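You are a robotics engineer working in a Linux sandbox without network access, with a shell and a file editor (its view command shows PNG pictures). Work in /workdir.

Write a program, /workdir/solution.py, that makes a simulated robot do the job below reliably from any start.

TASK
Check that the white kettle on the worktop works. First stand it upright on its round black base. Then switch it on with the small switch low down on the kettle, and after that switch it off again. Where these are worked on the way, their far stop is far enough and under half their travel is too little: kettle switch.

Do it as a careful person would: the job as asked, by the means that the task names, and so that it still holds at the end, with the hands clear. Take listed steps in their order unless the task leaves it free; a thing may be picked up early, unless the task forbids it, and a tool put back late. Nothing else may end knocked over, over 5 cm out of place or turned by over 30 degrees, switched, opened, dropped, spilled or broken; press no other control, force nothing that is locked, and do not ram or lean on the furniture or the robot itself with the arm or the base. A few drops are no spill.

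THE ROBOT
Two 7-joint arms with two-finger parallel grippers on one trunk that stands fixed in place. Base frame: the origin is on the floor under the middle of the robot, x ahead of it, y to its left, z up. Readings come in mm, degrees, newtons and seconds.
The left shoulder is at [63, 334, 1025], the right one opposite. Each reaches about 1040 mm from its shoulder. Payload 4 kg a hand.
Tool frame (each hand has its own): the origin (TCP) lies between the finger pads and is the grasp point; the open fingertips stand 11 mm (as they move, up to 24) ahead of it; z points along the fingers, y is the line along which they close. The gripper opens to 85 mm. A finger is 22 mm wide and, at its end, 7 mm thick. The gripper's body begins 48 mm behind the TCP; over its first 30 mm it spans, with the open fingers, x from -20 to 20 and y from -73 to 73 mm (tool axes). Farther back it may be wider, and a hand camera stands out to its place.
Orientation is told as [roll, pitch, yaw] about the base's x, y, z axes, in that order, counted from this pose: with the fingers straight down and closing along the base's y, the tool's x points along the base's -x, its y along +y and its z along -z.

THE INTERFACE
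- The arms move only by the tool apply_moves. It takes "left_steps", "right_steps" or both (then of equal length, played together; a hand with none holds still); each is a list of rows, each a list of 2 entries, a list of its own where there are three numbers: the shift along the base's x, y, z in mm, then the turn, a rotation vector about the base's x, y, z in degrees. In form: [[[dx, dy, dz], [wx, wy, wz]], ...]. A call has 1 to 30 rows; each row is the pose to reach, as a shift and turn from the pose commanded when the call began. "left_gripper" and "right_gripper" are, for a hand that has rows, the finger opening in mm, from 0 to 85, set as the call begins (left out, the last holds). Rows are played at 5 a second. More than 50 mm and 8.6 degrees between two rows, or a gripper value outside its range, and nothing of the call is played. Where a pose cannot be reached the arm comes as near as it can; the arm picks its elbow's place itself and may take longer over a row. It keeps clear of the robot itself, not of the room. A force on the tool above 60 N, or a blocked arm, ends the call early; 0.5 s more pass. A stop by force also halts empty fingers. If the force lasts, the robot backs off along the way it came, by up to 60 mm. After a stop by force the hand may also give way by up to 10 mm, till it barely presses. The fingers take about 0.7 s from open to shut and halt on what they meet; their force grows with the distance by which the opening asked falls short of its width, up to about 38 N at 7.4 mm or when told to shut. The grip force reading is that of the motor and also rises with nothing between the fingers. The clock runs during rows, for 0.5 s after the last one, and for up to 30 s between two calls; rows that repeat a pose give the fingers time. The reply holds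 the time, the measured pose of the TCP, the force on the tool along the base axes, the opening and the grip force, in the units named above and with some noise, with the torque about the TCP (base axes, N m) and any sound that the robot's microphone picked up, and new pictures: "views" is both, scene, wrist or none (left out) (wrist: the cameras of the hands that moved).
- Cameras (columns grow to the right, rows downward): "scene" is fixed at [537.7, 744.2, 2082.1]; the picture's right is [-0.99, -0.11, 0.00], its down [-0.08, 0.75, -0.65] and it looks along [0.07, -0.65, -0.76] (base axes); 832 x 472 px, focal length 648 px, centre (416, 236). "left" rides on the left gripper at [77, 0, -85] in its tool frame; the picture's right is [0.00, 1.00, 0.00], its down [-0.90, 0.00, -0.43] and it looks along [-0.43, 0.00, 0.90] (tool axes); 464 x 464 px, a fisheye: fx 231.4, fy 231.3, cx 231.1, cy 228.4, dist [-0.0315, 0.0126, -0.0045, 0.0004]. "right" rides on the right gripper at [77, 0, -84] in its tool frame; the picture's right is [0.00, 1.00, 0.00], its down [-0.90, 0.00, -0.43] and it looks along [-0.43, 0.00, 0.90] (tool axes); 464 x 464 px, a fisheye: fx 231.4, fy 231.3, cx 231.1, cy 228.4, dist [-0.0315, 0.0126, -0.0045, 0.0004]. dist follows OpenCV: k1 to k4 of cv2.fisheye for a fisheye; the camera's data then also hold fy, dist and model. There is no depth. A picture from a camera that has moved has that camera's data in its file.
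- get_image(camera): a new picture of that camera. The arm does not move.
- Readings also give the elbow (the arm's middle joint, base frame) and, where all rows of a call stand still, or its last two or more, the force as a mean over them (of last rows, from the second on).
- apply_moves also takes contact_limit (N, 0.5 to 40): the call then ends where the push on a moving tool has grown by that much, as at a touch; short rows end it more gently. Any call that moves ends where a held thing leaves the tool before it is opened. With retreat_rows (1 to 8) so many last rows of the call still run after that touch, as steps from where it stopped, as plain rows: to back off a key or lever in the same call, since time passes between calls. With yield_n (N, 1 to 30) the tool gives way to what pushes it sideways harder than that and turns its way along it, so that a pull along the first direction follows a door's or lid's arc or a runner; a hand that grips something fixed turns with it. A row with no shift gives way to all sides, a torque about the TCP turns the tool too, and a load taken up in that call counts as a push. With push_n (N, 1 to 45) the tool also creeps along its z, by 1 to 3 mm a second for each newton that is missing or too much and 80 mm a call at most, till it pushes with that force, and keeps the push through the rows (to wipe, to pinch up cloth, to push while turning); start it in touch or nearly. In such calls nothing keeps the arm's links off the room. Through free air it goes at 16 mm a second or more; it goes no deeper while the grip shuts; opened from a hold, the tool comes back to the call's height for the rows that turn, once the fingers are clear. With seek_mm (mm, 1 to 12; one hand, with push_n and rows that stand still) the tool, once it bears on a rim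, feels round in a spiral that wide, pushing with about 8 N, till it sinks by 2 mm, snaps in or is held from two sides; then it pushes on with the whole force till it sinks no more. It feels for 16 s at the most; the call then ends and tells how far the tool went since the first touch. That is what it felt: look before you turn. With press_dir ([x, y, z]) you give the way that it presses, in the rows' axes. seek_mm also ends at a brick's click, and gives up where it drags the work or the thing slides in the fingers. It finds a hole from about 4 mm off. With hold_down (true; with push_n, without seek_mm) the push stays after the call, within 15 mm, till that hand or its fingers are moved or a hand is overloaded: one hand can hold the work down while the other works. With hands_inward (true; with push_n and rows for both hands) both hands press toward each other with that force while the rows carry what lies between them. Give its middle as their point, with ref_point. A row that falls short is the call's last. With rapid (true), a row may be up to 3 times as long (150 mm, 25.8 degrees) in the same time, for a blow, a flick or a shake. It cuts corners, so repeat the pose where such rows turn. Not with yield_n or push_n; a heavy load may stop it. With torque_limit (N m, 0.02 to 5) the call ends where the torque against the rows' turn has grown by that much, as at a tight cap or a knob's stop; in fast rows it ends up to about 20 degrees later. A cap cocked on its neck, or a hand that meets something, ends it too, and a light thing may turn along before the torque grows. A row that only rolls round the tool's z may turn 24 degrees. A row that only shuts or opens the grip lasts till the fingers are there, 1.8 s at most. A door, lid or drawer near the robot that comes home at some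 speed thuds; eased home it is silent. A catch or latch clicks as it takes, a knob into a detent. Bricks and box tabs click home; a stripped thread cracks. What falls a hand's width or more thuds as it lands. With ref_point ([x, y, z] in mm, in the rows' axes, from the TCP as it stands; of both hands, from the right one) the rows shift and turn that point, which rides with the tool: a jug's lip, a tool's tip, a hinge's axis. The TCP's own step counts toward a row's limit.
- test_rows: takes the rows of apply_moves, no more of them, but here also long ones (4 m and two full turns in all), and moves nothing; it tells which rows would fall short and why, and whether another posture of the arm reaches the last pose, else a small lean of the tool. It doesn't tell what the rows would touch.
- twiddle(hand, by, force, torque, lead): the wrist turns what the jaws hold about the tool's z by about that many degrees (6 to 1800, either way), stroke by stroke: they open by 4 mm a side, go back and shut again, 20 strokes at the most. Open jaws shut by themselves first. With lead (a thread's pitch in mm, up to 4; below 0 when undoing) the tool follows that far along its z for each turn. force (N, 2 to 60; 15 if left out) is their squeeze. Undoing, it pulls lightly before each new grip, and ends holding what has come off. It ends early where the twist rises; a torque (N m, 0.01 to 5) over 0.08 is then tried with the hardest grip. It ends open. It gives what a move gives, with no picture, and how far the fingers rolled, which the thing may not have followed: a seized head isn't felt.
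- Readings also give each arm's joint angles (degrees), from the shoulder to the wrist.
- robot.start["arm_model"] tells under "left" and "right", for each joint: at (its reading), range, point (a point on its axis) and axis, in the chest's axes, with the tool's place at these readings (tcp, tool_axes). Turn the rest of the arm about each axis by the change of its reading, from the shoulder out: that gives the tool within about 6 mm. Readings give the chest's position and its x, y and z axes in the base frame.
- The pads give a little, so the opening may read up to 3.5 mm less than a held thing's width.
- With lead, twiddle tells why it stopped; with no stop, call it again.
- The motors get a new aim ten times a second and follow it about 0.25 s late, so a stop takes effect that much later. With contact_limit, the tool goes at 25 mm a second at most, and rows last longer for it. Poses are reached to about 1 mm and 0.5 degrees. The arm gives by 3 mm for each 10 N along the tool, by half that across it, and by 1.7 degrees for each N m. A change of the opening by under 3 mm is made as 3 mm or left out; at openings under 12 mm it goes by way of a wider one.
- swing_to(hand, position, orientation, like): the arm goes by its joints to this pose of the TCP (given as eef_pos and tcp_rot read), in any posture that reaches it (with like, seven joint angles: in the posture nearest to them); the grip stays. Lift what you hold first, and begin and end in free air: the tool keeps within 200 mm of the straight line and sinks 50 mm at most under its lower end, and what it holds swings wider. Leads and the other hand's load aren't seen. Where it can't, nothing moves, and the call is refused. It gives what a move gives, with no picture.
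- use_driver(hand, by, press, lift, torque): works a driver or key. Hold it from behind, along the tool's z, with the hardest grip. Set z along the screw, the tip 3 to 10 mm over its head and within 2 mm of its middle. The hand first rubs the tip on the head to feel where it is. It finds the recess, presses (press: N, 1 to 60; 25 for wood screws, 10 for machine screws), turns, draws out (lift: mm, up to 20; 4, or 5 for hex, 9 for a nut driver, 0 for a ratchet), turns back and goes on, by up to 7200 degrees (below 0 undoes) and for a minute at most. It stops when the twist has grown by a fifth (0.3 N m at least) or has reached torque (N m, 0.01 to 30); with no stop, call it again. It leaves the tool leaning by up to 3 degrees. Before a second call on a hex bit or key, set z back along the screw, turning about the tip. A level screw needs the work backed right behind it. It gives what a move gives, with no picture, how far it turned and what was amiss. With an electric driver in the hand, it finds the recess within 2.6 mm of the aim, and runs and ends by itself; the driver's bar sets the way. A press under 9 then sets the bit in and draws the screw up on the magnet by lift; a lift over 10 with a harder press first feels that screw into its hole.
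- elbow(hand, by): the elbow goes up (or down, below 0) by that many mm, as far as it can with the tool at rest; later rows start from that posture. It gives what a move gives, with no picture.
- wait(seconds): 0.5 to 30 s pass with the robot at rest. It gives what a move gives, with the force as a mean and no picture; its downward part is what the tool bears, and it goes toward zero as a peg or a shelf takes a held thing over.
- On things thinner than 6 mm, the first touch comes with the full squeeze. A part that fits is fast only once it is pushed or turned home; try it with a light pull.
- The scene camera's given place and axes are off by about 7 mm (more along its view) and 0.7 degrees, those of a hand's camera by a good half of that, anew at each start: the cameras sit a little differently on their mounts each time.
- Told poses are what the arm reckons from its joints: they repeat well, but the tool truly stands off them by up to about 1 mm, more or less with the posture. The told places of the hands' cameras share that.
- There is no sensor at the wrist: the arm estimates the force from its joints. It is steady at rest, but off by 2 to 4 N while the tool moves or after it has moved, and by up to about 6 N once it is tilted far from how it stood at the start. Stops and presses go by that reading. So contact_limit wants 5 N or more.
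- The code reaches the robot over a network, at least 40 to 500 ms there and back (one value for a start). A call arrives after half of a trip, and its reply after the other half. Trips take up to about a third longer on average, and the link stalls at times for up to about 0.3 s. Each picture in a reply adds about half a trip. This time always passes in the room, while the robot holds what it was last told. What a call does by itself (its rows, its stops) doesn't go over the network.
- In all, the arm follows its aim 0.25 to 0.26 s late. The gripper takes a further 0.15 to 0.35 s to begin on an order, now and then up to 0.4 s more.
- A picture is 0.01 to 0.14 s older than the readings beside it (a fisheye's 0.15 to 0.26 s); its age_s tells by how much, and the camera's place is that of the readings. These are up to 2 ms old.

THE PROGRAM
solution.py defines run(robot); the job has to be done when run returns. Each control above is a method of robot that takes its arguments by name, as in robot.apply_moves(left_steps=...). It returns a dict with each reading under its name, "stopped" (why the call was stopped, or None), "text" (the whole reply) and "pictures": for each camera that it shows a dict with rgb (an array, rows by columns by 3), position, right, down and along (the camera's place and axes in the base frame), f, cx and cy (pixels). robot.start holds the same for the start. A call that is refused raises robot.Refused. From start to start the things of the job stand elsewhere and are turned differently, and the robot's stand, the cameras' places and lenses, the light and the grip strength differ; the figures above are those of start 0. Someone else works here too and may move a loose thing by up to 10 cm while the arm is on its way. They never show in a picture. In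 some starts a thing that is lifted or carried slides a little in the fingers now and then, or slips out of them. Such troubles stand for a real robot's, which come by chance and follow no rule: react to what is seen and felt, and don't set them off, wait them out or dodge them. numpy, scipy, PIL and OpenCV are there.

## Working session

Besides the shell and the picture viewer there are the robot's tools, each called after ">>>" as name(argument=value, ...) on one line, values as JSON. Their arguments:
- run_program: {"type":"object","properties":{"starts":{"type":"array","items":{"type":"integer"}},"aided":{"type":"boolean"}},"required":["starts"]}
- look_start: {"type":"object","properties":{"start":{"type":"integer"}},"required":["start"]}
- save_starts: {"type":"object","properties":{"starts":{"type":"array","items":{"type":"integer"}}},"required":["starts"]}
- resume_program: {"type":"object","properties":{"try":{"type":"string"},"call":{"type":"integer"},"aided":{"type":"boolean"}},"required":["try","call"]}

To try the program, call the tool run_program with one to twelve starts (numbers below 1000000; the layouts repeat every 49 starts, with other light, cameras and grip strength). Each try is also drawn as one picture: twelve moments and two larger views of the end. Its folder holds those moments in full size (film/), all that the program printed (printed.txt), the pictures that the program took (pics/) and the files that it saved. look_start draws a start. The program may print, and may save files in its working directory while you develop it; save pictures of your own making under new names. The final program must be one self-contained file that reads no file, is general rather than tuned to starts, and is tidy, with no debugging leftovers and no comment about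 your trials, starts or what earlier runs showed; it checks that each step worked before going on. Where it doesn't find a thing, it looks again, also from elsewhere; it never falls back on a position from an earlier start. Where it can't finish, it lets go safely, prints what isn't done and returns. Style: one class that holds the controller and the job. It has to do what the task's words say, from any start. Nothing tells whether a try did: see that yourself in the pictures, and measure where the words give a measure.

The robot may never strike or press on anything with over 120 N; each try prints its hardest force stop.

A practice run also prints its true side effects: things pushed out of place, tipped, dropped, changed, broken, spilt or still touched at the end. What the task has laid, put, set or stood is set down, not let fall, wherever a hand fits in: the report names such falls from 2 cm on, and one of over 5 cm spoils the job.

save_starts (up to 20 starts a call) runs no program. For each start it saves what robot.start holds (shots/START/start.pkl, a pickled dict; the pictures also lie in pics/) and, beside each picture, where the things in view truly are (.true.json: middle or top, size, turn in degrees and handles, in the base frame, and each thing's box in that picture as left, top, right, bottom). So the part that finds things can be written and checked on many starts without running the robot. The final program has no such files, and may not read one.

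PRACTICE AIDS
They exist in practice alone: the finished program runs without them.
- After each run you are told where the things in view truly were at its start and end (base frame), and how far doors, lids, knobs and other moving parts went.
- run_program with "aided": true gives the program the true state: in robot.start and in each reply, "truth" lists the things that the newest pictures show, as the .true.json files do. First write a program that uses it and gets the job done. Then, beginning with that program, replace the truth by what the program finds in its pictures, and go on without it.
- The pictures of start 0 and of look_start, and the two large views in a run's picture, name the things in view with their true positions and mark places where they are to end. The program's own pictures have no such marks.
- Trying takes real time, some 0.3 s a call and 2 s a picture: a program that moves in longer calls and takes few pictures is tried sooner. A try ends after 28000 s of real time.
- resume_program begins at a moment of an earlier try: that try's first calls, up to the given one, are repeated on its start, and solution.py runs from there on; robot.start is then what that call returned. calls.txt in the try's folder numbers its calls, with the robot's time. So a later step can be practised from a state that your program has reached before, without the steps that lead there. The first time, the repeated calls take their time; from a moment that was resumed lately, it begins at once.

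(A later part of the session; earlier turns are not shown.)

```bash
cd /workdir && cat src/geo.py
```

```text
"""Stand the kettle on its base, switch it on, and switch it off again.

Lengths are in mm, angles in degrees, and a pose is a 4x4 matrix in the robot's base frame.
"""
import contextlib
import functools
import itertools
import warnings

import cv2
import numpy as np
from scipy.sparse import csr_matrix
from scipy.sparse.csgraph import dijkstra
from scipy.spatial import cKDTree
from scipy.spatial.transform import Rotation

HANDS = ('left', 'right')
OTHER = {'left': 'right', 'right': 'left'}
UP = np.array([0., 0., 1.])

# The arms.
SHOULDER = {'left': np.array([60., 330., 1025.]), 'right': np.array([60., -330., 1025.])}
SHOULDER_BALLS = np.array([(60, y, z, 55) for y in (330, -330) for z in range(745, 1026, 56)], float)
JOINT_SIGN = {'left': np.array([-1, 1, 1, 1, 1, 1, 1]), 'right': np.array([1, 1, -1, 1, -1, 1, -1])}
UPPER_ARM, FOREARM, WRIST_TO_TCP, LINK_RADIUS = 420.8, 314.4, 309.5, 52.
JOINT_RANGE = np.array([(-175, -45, -175, 6, -175, -117, -175), (175, 126, 175, 145, 175, 117, 175)])
POSTURES = np.array([(swivel, flip) for swivel in range(-80, 81, 10) for flip in (1, -1)])
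JOINT_STRENGTH = np.array([39., 39., 39., 39., 9., 9., 9.])
TOOL_DOWN = np.diag([-1., 1., -1.])

# The things. The kettle's frame lies in the middle of its foot, with x toward the handle.
WORKTOP = 910.
SEAT = 16.
HANDLE = np.array([(58, 0, 179), (96, 0, 179), (114, 0, 171), (122, 0, 153), (126.5, 0, 73),
                   (117, 0, 50), (94, 0, 40), (72, 0, 40)], float)
HANDLE_RADIUS = 11.5
SWITCH_BEARING, SWITCH_PIVOT, SWITCH_TRAVEL = -60., (72., 0., 22.), 14.


# ---------------------------------------------------------------- poses

def unit(v):
    return v / (np.linalg.norm(v, axis=-1, keepdims=True) + 1e-12)


def wrap(angle):
    return (np.asarray(angle) + 180) % 360 - 180


def shift(x=0., y=0., z=0.):
    """Translations; the arguments may be arrays."""
    xyz = np.stack(np.broadcast_arrays(x, y, z), -1)
    T = np.tile(np.eye(4), xyz.shape[:-1] + (1, 1))
    T[..., :3, 3] = xyz
    return T


def spin(rotvec):
    """Rotations by rotation vectors."""
    rotvec = np.asarray(rotvec, float)
    T = np.tile(np.eye(4), rotvec.shape[:-1] + (1, 1))
    R = Rotation.from_rotvec(rotvec.reshape(-1, 3), degrees=True).as_matrix()
    T[..., :3, :3] = R.reshape(rotvec.shape[:-1] + (3, 3))
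    return T


def turn(axis, angle):
    """Rotations about the x, y or z axis."""
    i, j = {'x': (1, 2), 'y': (2, 0), 'z': (0, 1)}[axis]
    sin, cos = np.sin(np.radians(angle)), np.cos(np.radians(angle))
    T = np.tile(np.eye(4), sin.shape + (1, 1))
    T[..., i, i], T[..., i, j], T[..., j, i], T[..., j, j] = cos, -sin, sin, cos
    return T


def aim(bearing, dip):
    """The tool pointing along a bearing and down by dip, with its camera on top."""
    return turn('z', bearing) @ turn('y', np.asarray(dip) - 90.) @ turn('x', 180.)


def standing(x, y, yaw=0., height=0.):
    return shift(x, y, WORKTOP + height) @ turn('z', yaw)


def told_angles(T):
    """A tool's orientation as the robot tells it."""
    with warnings.catch_warnings():
        warnings.simplefilter('ignore')
        return Rotation.from_matrix(T[:3, :3] @ TOOL_DOWN).as_euler('xyz', degrees=True).tolist()


def yaw_of(T):
    return np.degrees(np.arctan2(T[..., 1, 0], T[..., 0, 0]))


def tilt_of(T):
    return np.degrees(np.arccos(np.clip(T[..., 2, 2], -1, 1)))


def place(T, points):
    """Points of the frame T in its parent frame."""
    return points @ np.swapaxes(T[..., :3, :3], -1, -2) + T[..., None, :3, 3]


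def local(T, points):
    """Points of the parent frame in the frame T."""
    return (points - T[:3, 3]) @ T[:3, :3]


def offset(A, B):
    """The shift and the rotation vector that lead from pose A to pose B."""
    turned = Rotation.from_matrix(B[:3, :3] @ A[:3, :3].T).as_rotvec(degrees=True)
    return B[:3, 3] - A[:3, 3], turned


def line(A, B, step=25., angle=6.):
    """Evenly spaced poses from A (left out) to B."""
    moved, turned = offset(A, B)
    count = max(1, int(np.ceil(max(np.linalg.norm(moved) / step, np.linalg.norm(turned) / angle))))
    share = np.arange(1, count + 1)[:, None] / count
    T = spin(share * turned) @ A
    T[:, :3, 3] = A[:3, 3] + share * moved
    return T


def route(poses, step=25., angle=6.):
    """Evenly spaced poses through a list of poses, the first included."""
    return np.concatenate([[poses[0]]] + [line(A, B, step, angle) for A, B in zip(poses, poses[1:])])


def switch_frame(angle):
    """The switch's frame in the kettle's: on its pivot, with x along the paddle."""
    return turn('z', SWITCH_BEARING) @ shift(*SWITCH_PIVOT) @ turn('y', angle)


# ---------------------------------------------------------------- the robot's body

def euler_zyz(M, sign):
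    middle = sign * np.arccos(np.clip(M[..., 2, 2], -1, 1))
    return np.degrees(np.stack([np.arctan2(sign * M[..., 1, 2], sign * M[..., 0, 2]), middle,
                                np.arctan2(sign * M[..., 2, 1], -sign * M[..., 2, 0])], -1))


def solve_arm(hand, T, swivel, flip):
    """Joint angles, elbow and wrist for tool poses, with the elbow swung from upright by swivel."""
    wrist = T[..., :3, 3] - WRIST_TO_TCP * T[..., :3, 2]
    span = np.linalg.norm(wrist - SHOULDER[hand], axis=-1, keepdims=True)
    along = (wrist - SHOULDER[hand]) / span
    span = np.clip(span, UPPER_ARM - FOREARM + 1, UPPER_ARM + FOREARM - 0.01)
    ahead = (UPPER_ARM ** 2 - FOREARM ** 2 + span ** 2) / (2 * span)
    up = unit(UP - along[..., 2:] * along)
    swivel = np.radians(swivel)
    out = np.cos(swivel) * up + np.sin(swivel) * np.cross(along, up)
    elbow = ahead * along + np.sqrt(UPPER_ARM ** 2 - ahead ** 2) * out
    upper, fore = unit(elbow), unit(span * along - elbow)
    hinge = unit(np.cross(upper, fore))
    upper_axes = np.stack([np.cross(hinge, upper), hinge, upper], -1)
    fore_axes = np.stack([np.cross(hinge, fore), hinge, fore], -1)
    first, second = euler_zyz(upper_axes, 1), euler_zyz(upper_axes, -1)
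    joints = np.concatenate([
        np.where((abs(first[..., 2:]) < 130) | (first[..., 1:2] > 35), first, second),
        np.degrees(np.arccos((upper * fore).sum(-1, keepdims=True))),
        euler_zyz(np.swapaxes(fore_axes, -1, -2) @ T[..., :3, :3] * [-1, -1, 1], flip)], -1)
    return joints * JOINT_SIGN[hand], SHOULDER[hand] + elbow, wrist


def arm_pose(hand, joints):
    """Tool poses, elbows, wrists and the joints' axes for joint angles."""
    frames = [shift(*SHOULDER[hand])]
    angles = np.moveaxis(joints * JOINT_SIGN[hand], -1, 0)
    for axis, angle, length in zip('zyzyzyz', angles, (0, 0, UPPER_ARM, FOREARM, 0, 0, WRIST_TO_TCP)):
        frames.append(frames[-1] @ turn(axis, angle))
        frames[-1][..., :3, 3] += length * frames[-1][..., :3, 2]
    axes = np.stack([frame[..., :3, 2 - i % 2] for i, frame in enumerate(frames[1:])], -2) * JOINT_SIGN[hand][:, None]
    return frames[-1] * [-1, -1, 1, 1], frames[3][..., :3, 3], frames[4][..., :3, 3], axes


def swivel_of(hand, joints):
    """How far the elbow is swung from upright, about the line from the shoulder to the wrist."""
    _, elbow, wrist, _ = arm_pose(hand, joints)
    along, out = unit(wrist - SHOULDER[hand]), elbow - SHOULDER[hand]
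    up = unit(UP - along[..., 2:] * along)
    return np.degrees(np.arctan2((out * np.cross(along, up)).sum(-1), (out * up).sum(-1)))


def track_arm(hand, joints, path):
    """The joint angles along a path, which the robot follows from each posture with the least motion."""
    track = [joints]
    for T in np.repeat(path[1:], 2, 0):
        tool, elbow, wrist, axes = arm_pose(hand, joints)
        pivots = np.stack(3 * [SHOULDER[hand] + 0 * elbow] + [elbow] + 3 * [wrist], 1)
        J = np.concatenate([np.cross(axes, tool[:, None, :3, 3] - pivots) / WRIST_TO_TCP, axes], -1)
        askew = np.cross(tool[:, :3, :3], T[:3, :3], axis=-2).sum(-1) / 2
        error = np.column_stack([(T - tool)[:, :3, 3] / WRIST_TO_TCP, askew])
        step = J @ np.linalg.solve(np.swapaxes(J, 1, 2) @ J + 1e-4 * np.eye(6), error[..., None])
        joints = joints + np.degrees(step[..., 0])
        track.append(joints)
    return np.stack(track[::2], 1)


def joint_torques(hand, tool, elbow, wrist, axes):
    """The torques (N m) that the joints bear while the hand holds the kettle."""
    shoulder = SHOULDER[hand] + 0 * elbow
    links = ((shoulder, elbow, 22.8, 214), (elbow, wrist, 15.8, 158), (wrist, tool[..., :3, 3], 40.3, 238))
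    torques = np.zeros(axes.shape[:-1])
    pivots = np.stack(3 * [shoulder] + [elbow] + 3 * [wrist], -2)
    for (root, tip, weight, middle), joints in zip(links, (3, 4, 7)):
        lever = (root + middle * unit(tip - root))[..., None, :] - pivots
        leverage = lever[..., 0] * axes[..., 1] - lever[..., 1] * axes[..., 0]
        torques[..., :joints] += weight / 1000 * leverage[..., :joints]
    return torques


def link_points(hand, elbow, wrist, count=5):
    """Points along the upper arm and the forearm."""
    share = np.linspace(0, 1, count + 1)[1:, None]
    elbow, wrist = elbow[..., None, :], wrist[..., None, :]
    return np.concatenate([SHOULDER[hand] + share * (elbow - SHOULDER[hand]), elbow + share * (wrist - elbow)], -2)


def joint_room(joints):
    """How many degrees the joints keep from the ends of their travel."""
    return np.minimum(JOINT_RANGE[1] - joints, joints - JOINT_RANGE[0]).min(-1)


def hand_balls(gap):
    """Spheres (x, y, z, radius) that cover the hand, in the tool frame."""
    half = gap / 2
    out = np.sqrt(57.5 ** 2 - (half - 5.5) ** 2) - 44
    finger = [(x, half + 5, out + z, 6) for x in (-5, 5) for z in (5, -7, -19)]
    finger += [(x, half + 7.5, out - 33.5, 6.5) for x in (-13, 13)]
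    finger += [(x, half / 2 + 10, out / 2 - 55, 7) for x in (-13, 13)]
    finger += [(0, half + 20, out - 40, 14), (0, half / 2 + 40, out - 62, 15), (0, 52, -82, 20), (-8, 7, -57, 9),
               (8, 7, -57, 9), (-16, 14, -84, 22), (16, 14, -84, 22), (80, 8, -98, 27), (60, 25, -150, 33)]
    finger = np.array(finger)
    middle = [(0, 0, -112, 40), (-42, 0, -100, 25), (0, 0, -150, 46), (0, 0, -190, 46),
              (0, 0, -230, 46), (0, 0, -270, 48), (0, 0, -WRIST_TO_TCP, 54)]
    return np.concatenate([finger, finger * [1, -1, 1, 1], middle])


# ---------------------------------------------------------------- distances to the things

def box_distance(p, centre, half):
    d = abs(p - centre) - half
    return np.linalg.norm(np.maximum(d, 0), axis=-1) + np.minimum(d.max(-1), 0)


def can_distance(p, x, radius, top, taper=0.):
    side = np.hypot(p[..., 0] - x, p[..., 1]) - radius + taper * np.clip(p[..., 2], 0, top)
    above = np.maximum(p[..., 2] - top, -p[..., 2])
    return np.hypot(np.maximum(side, 0), np.maximum(above, 0)) + np.minimum(np.maximum(side, above), 0)


def tube_distance(p, chain, radius):
    nearest = np.inf
    for a, b in zip(np.asarray(chain, float), np.asarray(chain, float)[1:]):
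        share = np.clip((p - a) @ (b - a) / ((b - a) @ (b - a)), 0, 1)
        nearest = np.minimum(nearest, np.linalg.norm(p - a - share[..., None] * (b - a), axis=-1))
    return nearest - radius


def jug_distance(p):
    """The distance from the kettle's body and lid."""
    return np.minimum.reduce([can_distance(p, 0, 79, 200, 0.095), can_distance(p, 0, 35, 206),
                              can_distance(p, -13, 12, 226)])


def kettle_distance(p):
    paddle = box_distance(local(turn('z', SWITCH_BEARING), p), (102, 0, 18), (24, 13, 7))
    spout = tube_distance(p, [(-50, 0, 165), (-68, 0, 188)], 14)
    return np.minimum.reduce([jug_distance(p), paddle, spout, tube_distance(p, HANDLE, HANDLE_RADIUS)])


def toaster_distance(p):
    return np.minimum(box_distance(p, (0, 0, 85), (115, 65, 85)) - 20,
                      box_distance(p, (-145, 0, 100), (20, 22, 75)))


DISTANCE = {'kettle': kettle_distance,
            'toaster': toaster_distance,
            'base': lambda p: can_distance(p, 0, 90, 22),
            'mug': lambda p: np.minimum(can_distance(p, 0, 42, 96), box_distance(p, (56, 0, 55), (22, 22, 35))),
            'wall': lambda p: -p[..., 0],
            'worktop': lambda p: p[..., 2],
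            'mast': lambda p: np.hypot(p[..., 0], p[..., 1]) - 30}


def distance(things, points):
    """How far points lie from the nearest of the things."""
    nearest = np.full(points.shape[:-1], 500.)
    for name, pose in things.items():
        nearest = np.minimum(nearest, DISTANCE[name](local(pose, points)))
    return nearest


def clearance(things, T, balls):
    """How far the spheres of a frame at the poses T keep from the things."""
    return (distance(things, place(T, balls[:, :3])) - balls[:, 3]).min(-1)


def without(things, *names):
    return {name: pose for name, pose in things.items() if name not in names}


def kettle_balls():
    """Spheres that cover the kettle's outline."""
    body = [(r * np.cos(a), r * np.sin(a), z, 10) for r, z in ((68, 10), (62, 80), (56, 150), (52, 195))
            for a in np.radians(np.arange(0, 360, 22.5))]
    paddle = place(turn('z', SWITCH_BEARING), np.array([(120, -7, 22), (120, 7, 22), (102, 0, 22)]))
    bar = np.concatenate([HANDLE[1:-1], np.linspace(HANDLE[3], HANDLE[4], 5)[1:-1]])
    return np.concatenate([body, [(*p, 7) for p in paddle], [(*p, HANDLE_RADIUS) for p in bar], [(-68, 0, 188, 14)]])


KETTLE_BALLS = kettle_balls()
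```

View /workdir/runs/047_start7/pics/000_scene.png

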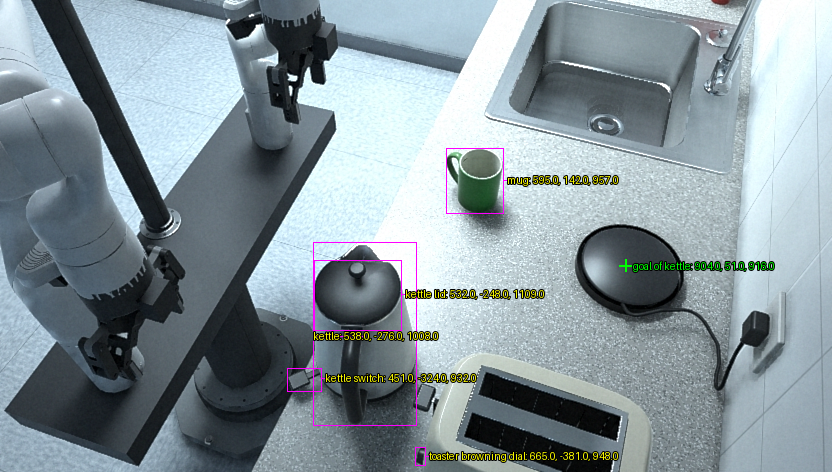

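```bash
cd /workdir && cat src/plan.py
```

```text
# ---------------------------------------------------------------- planning
# A motion's room is the least that it keeps from any limit, scaled so that AMPLE is comfortable and 0 is none.

OPEN = 50.
HIGH = WORKTOP + 380.
CARRY_GRASP = shift(87.5, 0, 157.5) @ aim(180, 0)  # The knuckles hold the handle, and the pads shut under its top bar.
OFF_BASE = 185.
SLIPS = np.array([(0, -7), (0, 7), (-8, 0), (0, -15), (-8, -10), (0, 15), (-16, 0), (0, -24), (-16, -18)])
OPEN_HAND = hand_balls(OPEN)
KETTLE_FOOT = ring(77, 0)
LATTICE_STEP, YAWS = 25., np.arange(0, 360, 10)
AMPLE = 12.


@functools.lru_cache()
def turning_grasps():
    """Pinches on the handle's top bar from all sides that the kettle leaves free, the firmest first."""
    choices = itertools.product((88, 96, 104), range(0, 131, 10), range(-90, 91, 10), (0, 180), (0, 12))
    r, dip, lean, roll, short = np.array(list(choices)).T
    grasps = shift(r, 0, 179) @ turn('x', lean) @ aim(180, dip) @ turn('z', roll) @ shift(z=-short)
    room = np.min([clearance({'kettle': shift()}, grasps @ shift(z=-back), OPEN_HAND) for back in (0, 15, 30, 45)], 0)
    shut = hand_balls(2 * HANDLE_RADIUS)
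    room = np.minimum(room, (jug_distance(place(grasps, shut[:, :3])) - shut[:, 3]).min(-1) + 2)
    order = np.argsort(abs(lean) / 15 + short - np.minimum(room, 10))
    return grasps[order[room[order] > 3]]


def switch_grasp(angle, dip):
    """A pinch on the sides of the paddle when it stands at that angle."""
    return switch_frame(angle) @ shift(44, 0, 0) @ aim(180, dip) @ shift(z=-10)


def way_up(hand, T):
    """Poses from T up to a safe height. A level hand rises straight, any other tips with the arm about the shoulder."""
    if abs(T[2, 2]) < 0.25:
        return route([T, shift(z=max(HIGH - T[2, 3], 1)) @ T], 30)
    arm = T[:3, 3] - SHOULDER[hand]
    rise = np.arcsin(np.clip(np.array([arm[2], HIGH - SHOULDER[hand][2]]) / np.linalg.norm(arm), -1, 1))
    angle = max(np.degrees(rise[1] - rise[0]), 1)
    steps = np.linspace(0, angle, int(np.radians(angle) * np.linalg.norm(arm) / 30) + 2)[:, None]
    return shift(*SHOULDER[hand]) @ spin(steps * unit(np.cross(arm, UP))) @ shift(*-SHOULDER[hand]) @ T


def way_out(hand, grasp, back=45.):
    """Poses from a grasp back along the fingers and then up."""
    clear = grasp @ shift(z=-back)
    return np.concatenate([route([grasp, clear], 15), way_up(hand, clear)[1:]])


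def price(room):
    return 1 + (AMPLE / np.maximum(room, 0.05)) ** 2


def posture_room(hand, joints, things):
    """The room that postures leave to the joints and to the arm's links."""
    _, elbow, wrist, _ = arm_pose(hand, joints)
    links = distance(without(things, 'base'), link_points(hand, elbow, wrist)[..., 2:, :]).min(-1)
    return np.minimum(joint_room(joints), links - LINK_RADIUS - 10)


def load_room(hand, joints):
    """The room that postures leave to the motors while the hand holds the kettle.

    Neither the shoulder nor one wrist joint alone can hold it far out, so they have to be askew to the load.
    """
    return 250 * (1 - abs(joint_torques(hand, *arm_pose(hand, joints)) / JOINT_STRENGTH).max(-1))


def hand_room(poses, things):
    """The room that the open hand has among everything but the kettle."""
    near = {name: things[name] for name in ('worktop', 'base')}
    return np.minimum(0.6 * clearance(without(things, 'kettle', *near), poses, OPEN_HAND),
                      4 * clearance(near, poses, OPEN_HAND) - 8)


def kettle_room(poses, things):
    """The room that the kettle has among the things. It may leave a tight place in which it stands."""
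    room = np.inf
    for name, pose in without(things, 'kettle', 'worktop').items():
        gap, now = (clearance({name: pose}, T, KETTLE_BALLS) for T in (poses, things['kettle']))
        room = np.minimum(room, (gap + max(4 - now, 0)) * (2 if name in ('base', 'wall') else 0.6))
    return room


def way_room(way, things):
    """The room that the hand has on a way out of a grasp."""
    off_kettle = clearance({'kettle': things['kettle']}, way[2:], OPEN_HAND).min()
    return min(hand_room(way, things).min(), 6 * off_kettle - 6)


def track_room(hand, tracks, things):
    """The room that an arm has along runs of postures. There is none where its wrist has to whirl round."""
    smooth = abs(np.diff(tracks[..., 4:], axis=-2)).max((-1, -2)) < 40
    return np.where(smooth, posture_room(hand, tracks, things).min(-1), -50)


def postures_along(hand, path, things, need):
    """The best postures for the empty hand's path, and their room.

    The elbow is taken to keep its swivel. Where that comes near the needed room, the way that it drifts is worked out.
    """
    tracks = solve_arm(hand, path[None], POSTURES[:, :1, None], POSTURES[:, 1:])[0]
    room = track_room(hand, tracks, things)
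    if room.max() > need - 3:
        tracks = track_arm(hand, tracks[:, 0], path)
        room = track_room(hand, tracks, things)
    inward = np.maximum(POSTURES[:, 0] * np.sign(SHOULDER[hand][1]), 0)
    liking = -0.06 * abs(POSTURES[:, 0]) - 0.1 * inward - 0.01 * abs(tracks[:, 0, 4:]).sum(1)
    best = np.argmax(np.minimum(room, 25) + liking + 100 * (room > need))
    return tracks[best], room[best]


def rough_room(hand, paths):
    """For each of many paths, how much room the joints have along it at best."""
    return joint_room(solve_arm(hand, paths[None], POSTURES[:, :1, None, None], POSTURES[:, 1:, None])[0]).min(2).max(0)


def plan_switch(things, roughly=False):
    """The hand, and its dip, with the most room to work the switch, and that room."""
    best, most = None, 0.
    for hand in HANDS:
        for dip in (46, 40, 53):
            stroke = things['kettle'] @ switch_grasp(np.linspace(0, SWITCH_TRAVEL + 4, 4), dip)
            way = way_out(hand, stroke[0])
            room = min(way_room(way, things), hand_room(stroke, things).min(), 2 * AMPLE - abs(dip - 46))
            if room > most:
                path = np.concatenate([way[::-1], stroke[1:]])
                postures, free = postures_along(hand, path, things, np.inf if roughly else 0)
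                if free > most:
                    best, most = {'do': 'switch', 'hand': hand, 'dip': dip, 'postures': postures}, min(room, free)
    return best, most


def plan_stroke(things, angle, need):
    """A pinch with which one hand can turn the kettle about its own axis by that angle."""
    poses = things['kettle'] @ turn('z', np.linspace(0, angle, int(abs(angle) / 6) + 2))
    for grasps in np.array_split(turning_grasps(), 12):
        strokes = poses @ grasps[:, None]
        rooms = {hand: rough_room(hand, strokes[:, [0, len(poses) // 2, -1]]) for hand in HANDS}
        for i, hand in ((i, hand) for i in range(len(grasps)) for hand in HANDS if rooms[hand][i] > need):
            way_in, way_off = way_out(hand, strokes[i, 0]), way_out(hand, strokes[i, -1])
            if min(hand_room(strokes[i], things).min(), way_room(way_in, things),
                   way_room(way_off, {**things, 'kettle': poses[-1]})) > need:
                path = np.concatenate([way_in[::-1], strokes[i, 1:], way_off[1:]])
                postures, room = postures_along(hand, path, without(things, 'kettle'), need)
                if room > need:
                    return {'do': 'turn', 'hand': hand, 'grasp': grasps[i], 'postures': postures, 'angle': angle}
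    return None


def plan_turn(things, angle):
    """A turn of the kettle where it stands, by that angle or by a part of it."""
    parts = [angle] + [angle * share for share in (0.6, 0.35) if abs(angle) > 40]
    return next(filter(None, (plan_stroke(things, part, need) for need in (AMPLE, 7, 3) for part in parts)), None)


def plan_carry(hand, things, poses, postures, onto_base):
    """The carrying of the kettle over poses and through postures, with the hand's ways to it and from it.

    A nearly straight wrist may bend either way, so the hand comes down with the elbow upright enough to avoid that.
    """
    swivels, flips = swivel_of(hand, postures), np.sign(postures[:, 5])
    choices = np.linspace(swivels[0], 0, 9)[:, None, None]
    ways = solve_arm(hand, way_out(hand, poses[0] @ CARRY_GRASP)[None, ::-1], choices, flips[0])[0]
    way_in = ways[np.minimum(abs(ways[..., 5]), 5 * joint_room(ways)).min(1, initial=20).argmax()]
    way_off = solve_arm(hand, way_out(hand, poses[-1] @ CARRY_GRASP), swivels[-1], flips[-1])[0]
    return {'do': 'carry', 'hand': hand, 'grasp': CARRY_GRASP, 'postures': np.concatenate([way_in, postures, way_off]),
            'swivels': swivels, 'route': lifted_from(poses, things['base']), 'onto base': onto_base}


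def seat_of(base, yaw):
    """The kettle's pose on the base."""
    return standing(*base[:2, 3], yaw, SEAT)


def lifted_from(poses, base):
    """The kettle's poses when it is carried: low over the worktop, but near the base high enough to clear the cord."""
    away = np.linalg.norm((poses - base)[..., :2, 3], axis=-1)
    return standing(poses[..., 0, 3], poses[..., 1, 3], yaw_of(poses), np.interp(away, (135, 205), (66, 24)))


def lattice(things):
    """A grid for the kettle that holds its own spot, as the first, and the base's, as the second.

    Gives the cells, the kettle's poses in them, yaw by yaw, and whether it may be stood there.
    No spot lies nearer than these two to the worktop's edge.
    """
    start, goal, inward = things['kettle'][:2, 3], things['base'][:2, 3], things['wall'][:2, 0]
    span, along = np.linalg.norm(goal - start), unit(goal - start + 1e-3)
    count = int(span / LATTICE_STEP) + 1
    cells = [(0, 0), (count, 0)]
    cells = np.array(cells + [(i, j) for i in range(-2, count + 3) for j in range(-6, 7) if (i, j) not in cells])
    ahead = np.interp(cells[:, 0], (-2, 0, count, count + 2), (-2 * LATTICE_STEP, 0, span, span + 2 * LATTICE_STEP))
    spots = start + np.outer(ahead, along) + np.outer(cells[:, 1] * LATTICE_STEP, (-along[1], along[0]))
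    depth = (spots - start) @ inward
    stops = (cells % 2 == 0).all(1) & (abs(cells[:, 1]) <= 2) & (depth > 30)
    stops &= np.linalg.norm(spots - goal, axis=1) > OFF_BASE
    poses = standing(spots[:, :1], spots[:, 1:], yaw_of(things['kettle']) + YAWS)
    poses[0], poses[1], stops[:2] = things['kettle'] @ turn('z', YAWS), shift(z=SEAT) @ poses[1], True
    keep = depth > min(0, depth[1]) - 1
    return cells[keep], poses[keep], stops[keep]


def holds(hand, things, cells, poses, stops):
    """The ways in which a hand can hold the kettle over the lattice.

    Gives for each the spot, the yaw and the posture, the price of taking the kettle up or leaving it so,
    and the pairs of them that are one step apart, with that step's price.
    Over the base the arm may sag, as the base then bears the kettle.
    """
    lifted = lifted_from(poses, things['base'])
    bend = solve_arm(hand, lifted @ CARRY_GRASP, 0, 1)[0][..., 3]
    spot, yaw = np.nonzero((bend > JOINT_RANGE[0, 3]) & (bend < JOINT_RANGE[1, 3]))
    room = np.minimum(hand_room(lifted[spot, yaw] @ CARRY_GRASP, things),
                      kettle_room(lifted[spot, yaw], without(things, 'base')))
    joints = solve_arm(hand, lifted[spot, yaw, None] @ CARRY_GRASP, POSTURES[:, :1], POSTURES[:, 1])[0]
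    pose, swivel = np.nonzero((joint_room(joints) > 0) & (room[:, None] > 0))
    spot, yaw, joints = spot[pose], yaw[pose], joints[pose, swivel]
    load = load_room(hand, joints)
    over_base = np.linalg.norm(poses[spot, 0, :2, 3] - things['base'][:2, 3], axis=1) < 55
    room = np.min([room[pose], posture_room(hand, joints, without(things, 'kettle')),
                   np.maximum(load, over_base * (2 + load / 8))], 0)
    spot, yaw, swivel, joints, room = (values[room > 0.5] for values in (spot, yaw, swivel, joints, room))

    ends = np.flatnonzero(stops[spot])
    grasps = shift(z=[[0], [0], [225]]) @ poses[spot[ends], yaw[ends]] @ CARRY_GRASP @ shift(z=[[0], [-45], [-45]])
    empty = solve_arm(hand, grasps, POSTURES[swivel[ends], :1], POSTURES[swivel[ends], 1])[0]
    free = np.minimum(hand_room(grasps, things), posture_room(hand, empty, without(things, 'kettle'))).min(0)
    taking = np.full(len(spot), np.inf)
    taking[ends] = 4 + 2 * (price(free) + price(room[ends]))

    places = np.column_stack([cells[spot] + 10, yaw, POSTURES[swivel] * (0.1, 2) + 10])
    a, b = cKDTree(places, boxsize=(999, 999, len(YAWS), 999, 999)).query_pairs(1.8, output_type='ndarray').T
    steps = (0.3 + (np.linalg.norm(joints[a] - joints[b], axis=1) / 15) ** 2) * (price(room[a]) + price(room[b])) / 2
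    return spot, yaw, joints, taking, (a, b, steps)


def plan_next(things, seated, tried):
    """The first step on the cheapest way to the kettle standing on its base with the switch in reach, or None.

    The way leads through a graph whose nodes are the kettle standing, being turned, and being held by either hand.
    Holds (hand, swivel) that have been tried before cost more.
    """
    cells, poses, stops = lattice(things)
    seat = 0 if seated else 1
    if seated:
        cells, poses, stops = cells[:1], poses[:1], stops[:1]
    stands = np.arange(len(poses) * len(YAWS)).reshape(len(poses), -1)
    turns, done = stands + stands.size, 2 * stands.size
    room = kettle_room(poses, things)
    room[seat] = kettle_room(poses[seat], without(things, 'base'))
    switches = [plan_switch({**things, 'kettle': pose}, roughly=True)[1] for pose in poses[seat]]
    edges = [(stands[seat], done, 4 * price(np.array(switches))), (stands[stops], turns[stops], 7),
             (turns[stops], np.roll(turns[stops], 1, 1), 0.2 * (price(room) + np.roll(price(room), 1, 1))[stops])]
    held = []
    for hand in () if seated else HANDS:
        spot, yaw, joints, taking, (a, b, steps) = holds(hand, things, cells, poses, stops)
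        taking += 12 * sum(abs(swivel_of(hand, joints) - swivel) < 15 for holder, swivel in tried if holder == hand)
        nodes = done + 1 + len(held) + np.arange(len(spot))
        edges += [(nodes[a], nodes[b], steps), (stands[spot, yaw], nodes, taking + price(room[spot, yaw]))]
        held += zip([hand] * len(spot), spot, yaw, joints)
    a, b, cost = np.concatenate([np.reshape(np.broadcast_arrays(*edge), (3, -1)) for edge in edges], 1)
    for _ in range(12):
        usable = cost < 2000
        graph = csr_matrix((cost[usable], (a[usable].astype(int), b[usable].astype(int))), (done + 1 + len(held),) * 2)
        onward = dijkstra(graph, False, done, return_predecessors=True)[1]
        way = [0, onward[0]]
        while way[-1] >= stands.size and way[-1] != done:
            way.append(onward[way[-1]])
        if way[1] < 0:
            break
        if way[1] > done:
            hands, spot, yaw, joints = map(np.array, zip(*(held[node - done - 1] for node in way[1:-1])))
            return plan_carry(str(hands[0]), things, poses[spot, yaw], joints, spot[-1] == seat)
        if way[1] == done:
            plan, doubted = plan_switch(things)[0], way
        else:
            plan, doubted = plan_turn(things, wrap(np.diff(YAWS[np.array(way[1:-1]) - stands.size])).sum()), way[1:3]
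        if plan:
            return plan
        cost[np.isin(a, doubted) & np.isin(b, doubted)] = np.inf
    return None


def room_of(things):
    """The fixed surroundings. The toaster stands square to the wall, some way in front of it."""
    facing = turn('z', yaw_of(things['toaster']) if 'toaster' in things else 0.)
    behind = {'toaster': 215, 'base': 95, 'kettle': 140}
    depths = [things[name][:3, 3] @ facing[:3, 0] + behind[name] for name in behind if name in things]
    return {'wall': facing @ shift(max(depths, default=900.)), 'worktop': standing(0, 0), 'mast': shift(20)}


def arm_balls(hand, tool, elbow, gap):
    """Spheres that cover a whole arm."""
    links = link_points(hand, elbow, place(tool, np.array([(0, 0, -WRIST_TO_TCP)]))[..., 0, :], 8)
    balls = hand_balls(gap)
    centres = np.concatenate([place(tool, balls[:, :3]), links], -2)
    radii = np.append(balls[:, 3], [LINK_RADIUS] * links.shape[-2])
    return np.concatenate([centres, np.broadcast_to(radii[:, None], centres.shape[:-1] + (1,))], -1)


def arm_room(balls, things, other_arm):
    """How far arms, given as spheres, keep from the things and from the other arm."""
    other_arm = other_arm[other_arm[:, 3] > 20]
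    apart = np.linalg.norm(balls[..., None, :3] - other_arm[:, :3], axis=-1) - other_arm[:, 3] - 15
    return (np.minimum(distance(things, balls[..., :3]), apart.min(-1)) - balls[..., 3]).min(-1)


def swing_legs(hand, joints):
    """Cuts a straight way in joint angles into legs along which the tool keeps near a straight line."""
    points = arm_pose(hand, joints)[0][:, :3, 3]

    def straight(first, last):
        leg = points[first:last + 1]
        return (tube_distance(leg, [leg[0], leg[-1] + 0.01], 0).max() < 140
                and leg[:, 2].min() > min(leg[0, 2], leg[-1, 2]) - 30)

    ends = [0]
    while ends[-1] < len(joints) - 1:
        ends.append(next(last for last in range(len(joints) - 1, ends[-1], -1) if straight(ends[-1], last)))
    return list(joints[ends[1:]])


def plan_swings(hand, start, goal, things, other_arm, chance, direct=True):
    """Postures through which an arm gets from one posture to another through free air, or None."""
    def room(joints):
        return arm_room(arm_balls(hand, *arm_pose(hand, joints)[:2], 85), things, other_arm)

    def free(a, b):
        joints = np.linspace(a, b, int(abs(b - a).max() / 6) + 2)
        return joints if room(joints).min() > need else None

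    need = min(35, room(np.array([start, goal])).min() - 3)
    way = free(start, goal) if direct else None
    if way is not None:
        return swing_legs(hand, way)
    options = []
    for _ in range(300):
        via = start + chance.uniform(0, 1, 7) * (goal - start) + chance.normal(0, 1, 7) * (15, 12, 15, 15, 15, 40, 15)
        high = arm_pose(hand, via)[0][2, 3] > HIGH - 60
        if high and joint_room(via) > 8 and -25 < via[1] < 80 and abs(via).max() < 170 and room(via) > need:
            ways = free(start, via), free(via, goal)
            if all(way is not None for way in ways):
                options.append(swing_legs(hand, ways[0]) + swing_legs(hand, ways[1]))
        if len(options) > 3:
            break
    return min(options, key=len, default=None)


def lookouts(hand, target, things, other_arm):
    """Postures from which a hand sees the target and is out of the other arm's way, the best first."""
    side = np.sign(SHOULDER[hand][1])
    spots = block((470, 390, 310, 230), (290, 170, 420, 550), (HIGH, HIGH + 90)) * (1, side, 1)
    bearings = np.degrees(np.arctan2(target[1] - spots[:, 1], target[0] - spots[:, 0]))
    poses = shift(*spots.T) @ aim(bearings, np.array([40, 55])[:, None])
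    joints, elbows, _ = solve_arm(hand, poses, np.zeros((2, 1, 1, 1)), np.array([1, -1])[:, None, None])
    rooms = arm_room(arm_balls(hand, poses, elbows[0], 85), things, other_arm)
    merit = np.minimum(rooms, 80) + np.minimum(joint_room(joints), 25) - 0.04 * np.linalg.norm(spots - target, axis=1)
    merit -= 12 * (abs(spots[:, 1]) < 200) + 0.05 * abs(joints[..., 4])
    merit -= 100 * (joint_room(joints) < 6) + 100 * (joints[..., 1] < -25)
    return joints.reshape(-1, 7)[np.argsort(-merit.ravel())[:4]]
```

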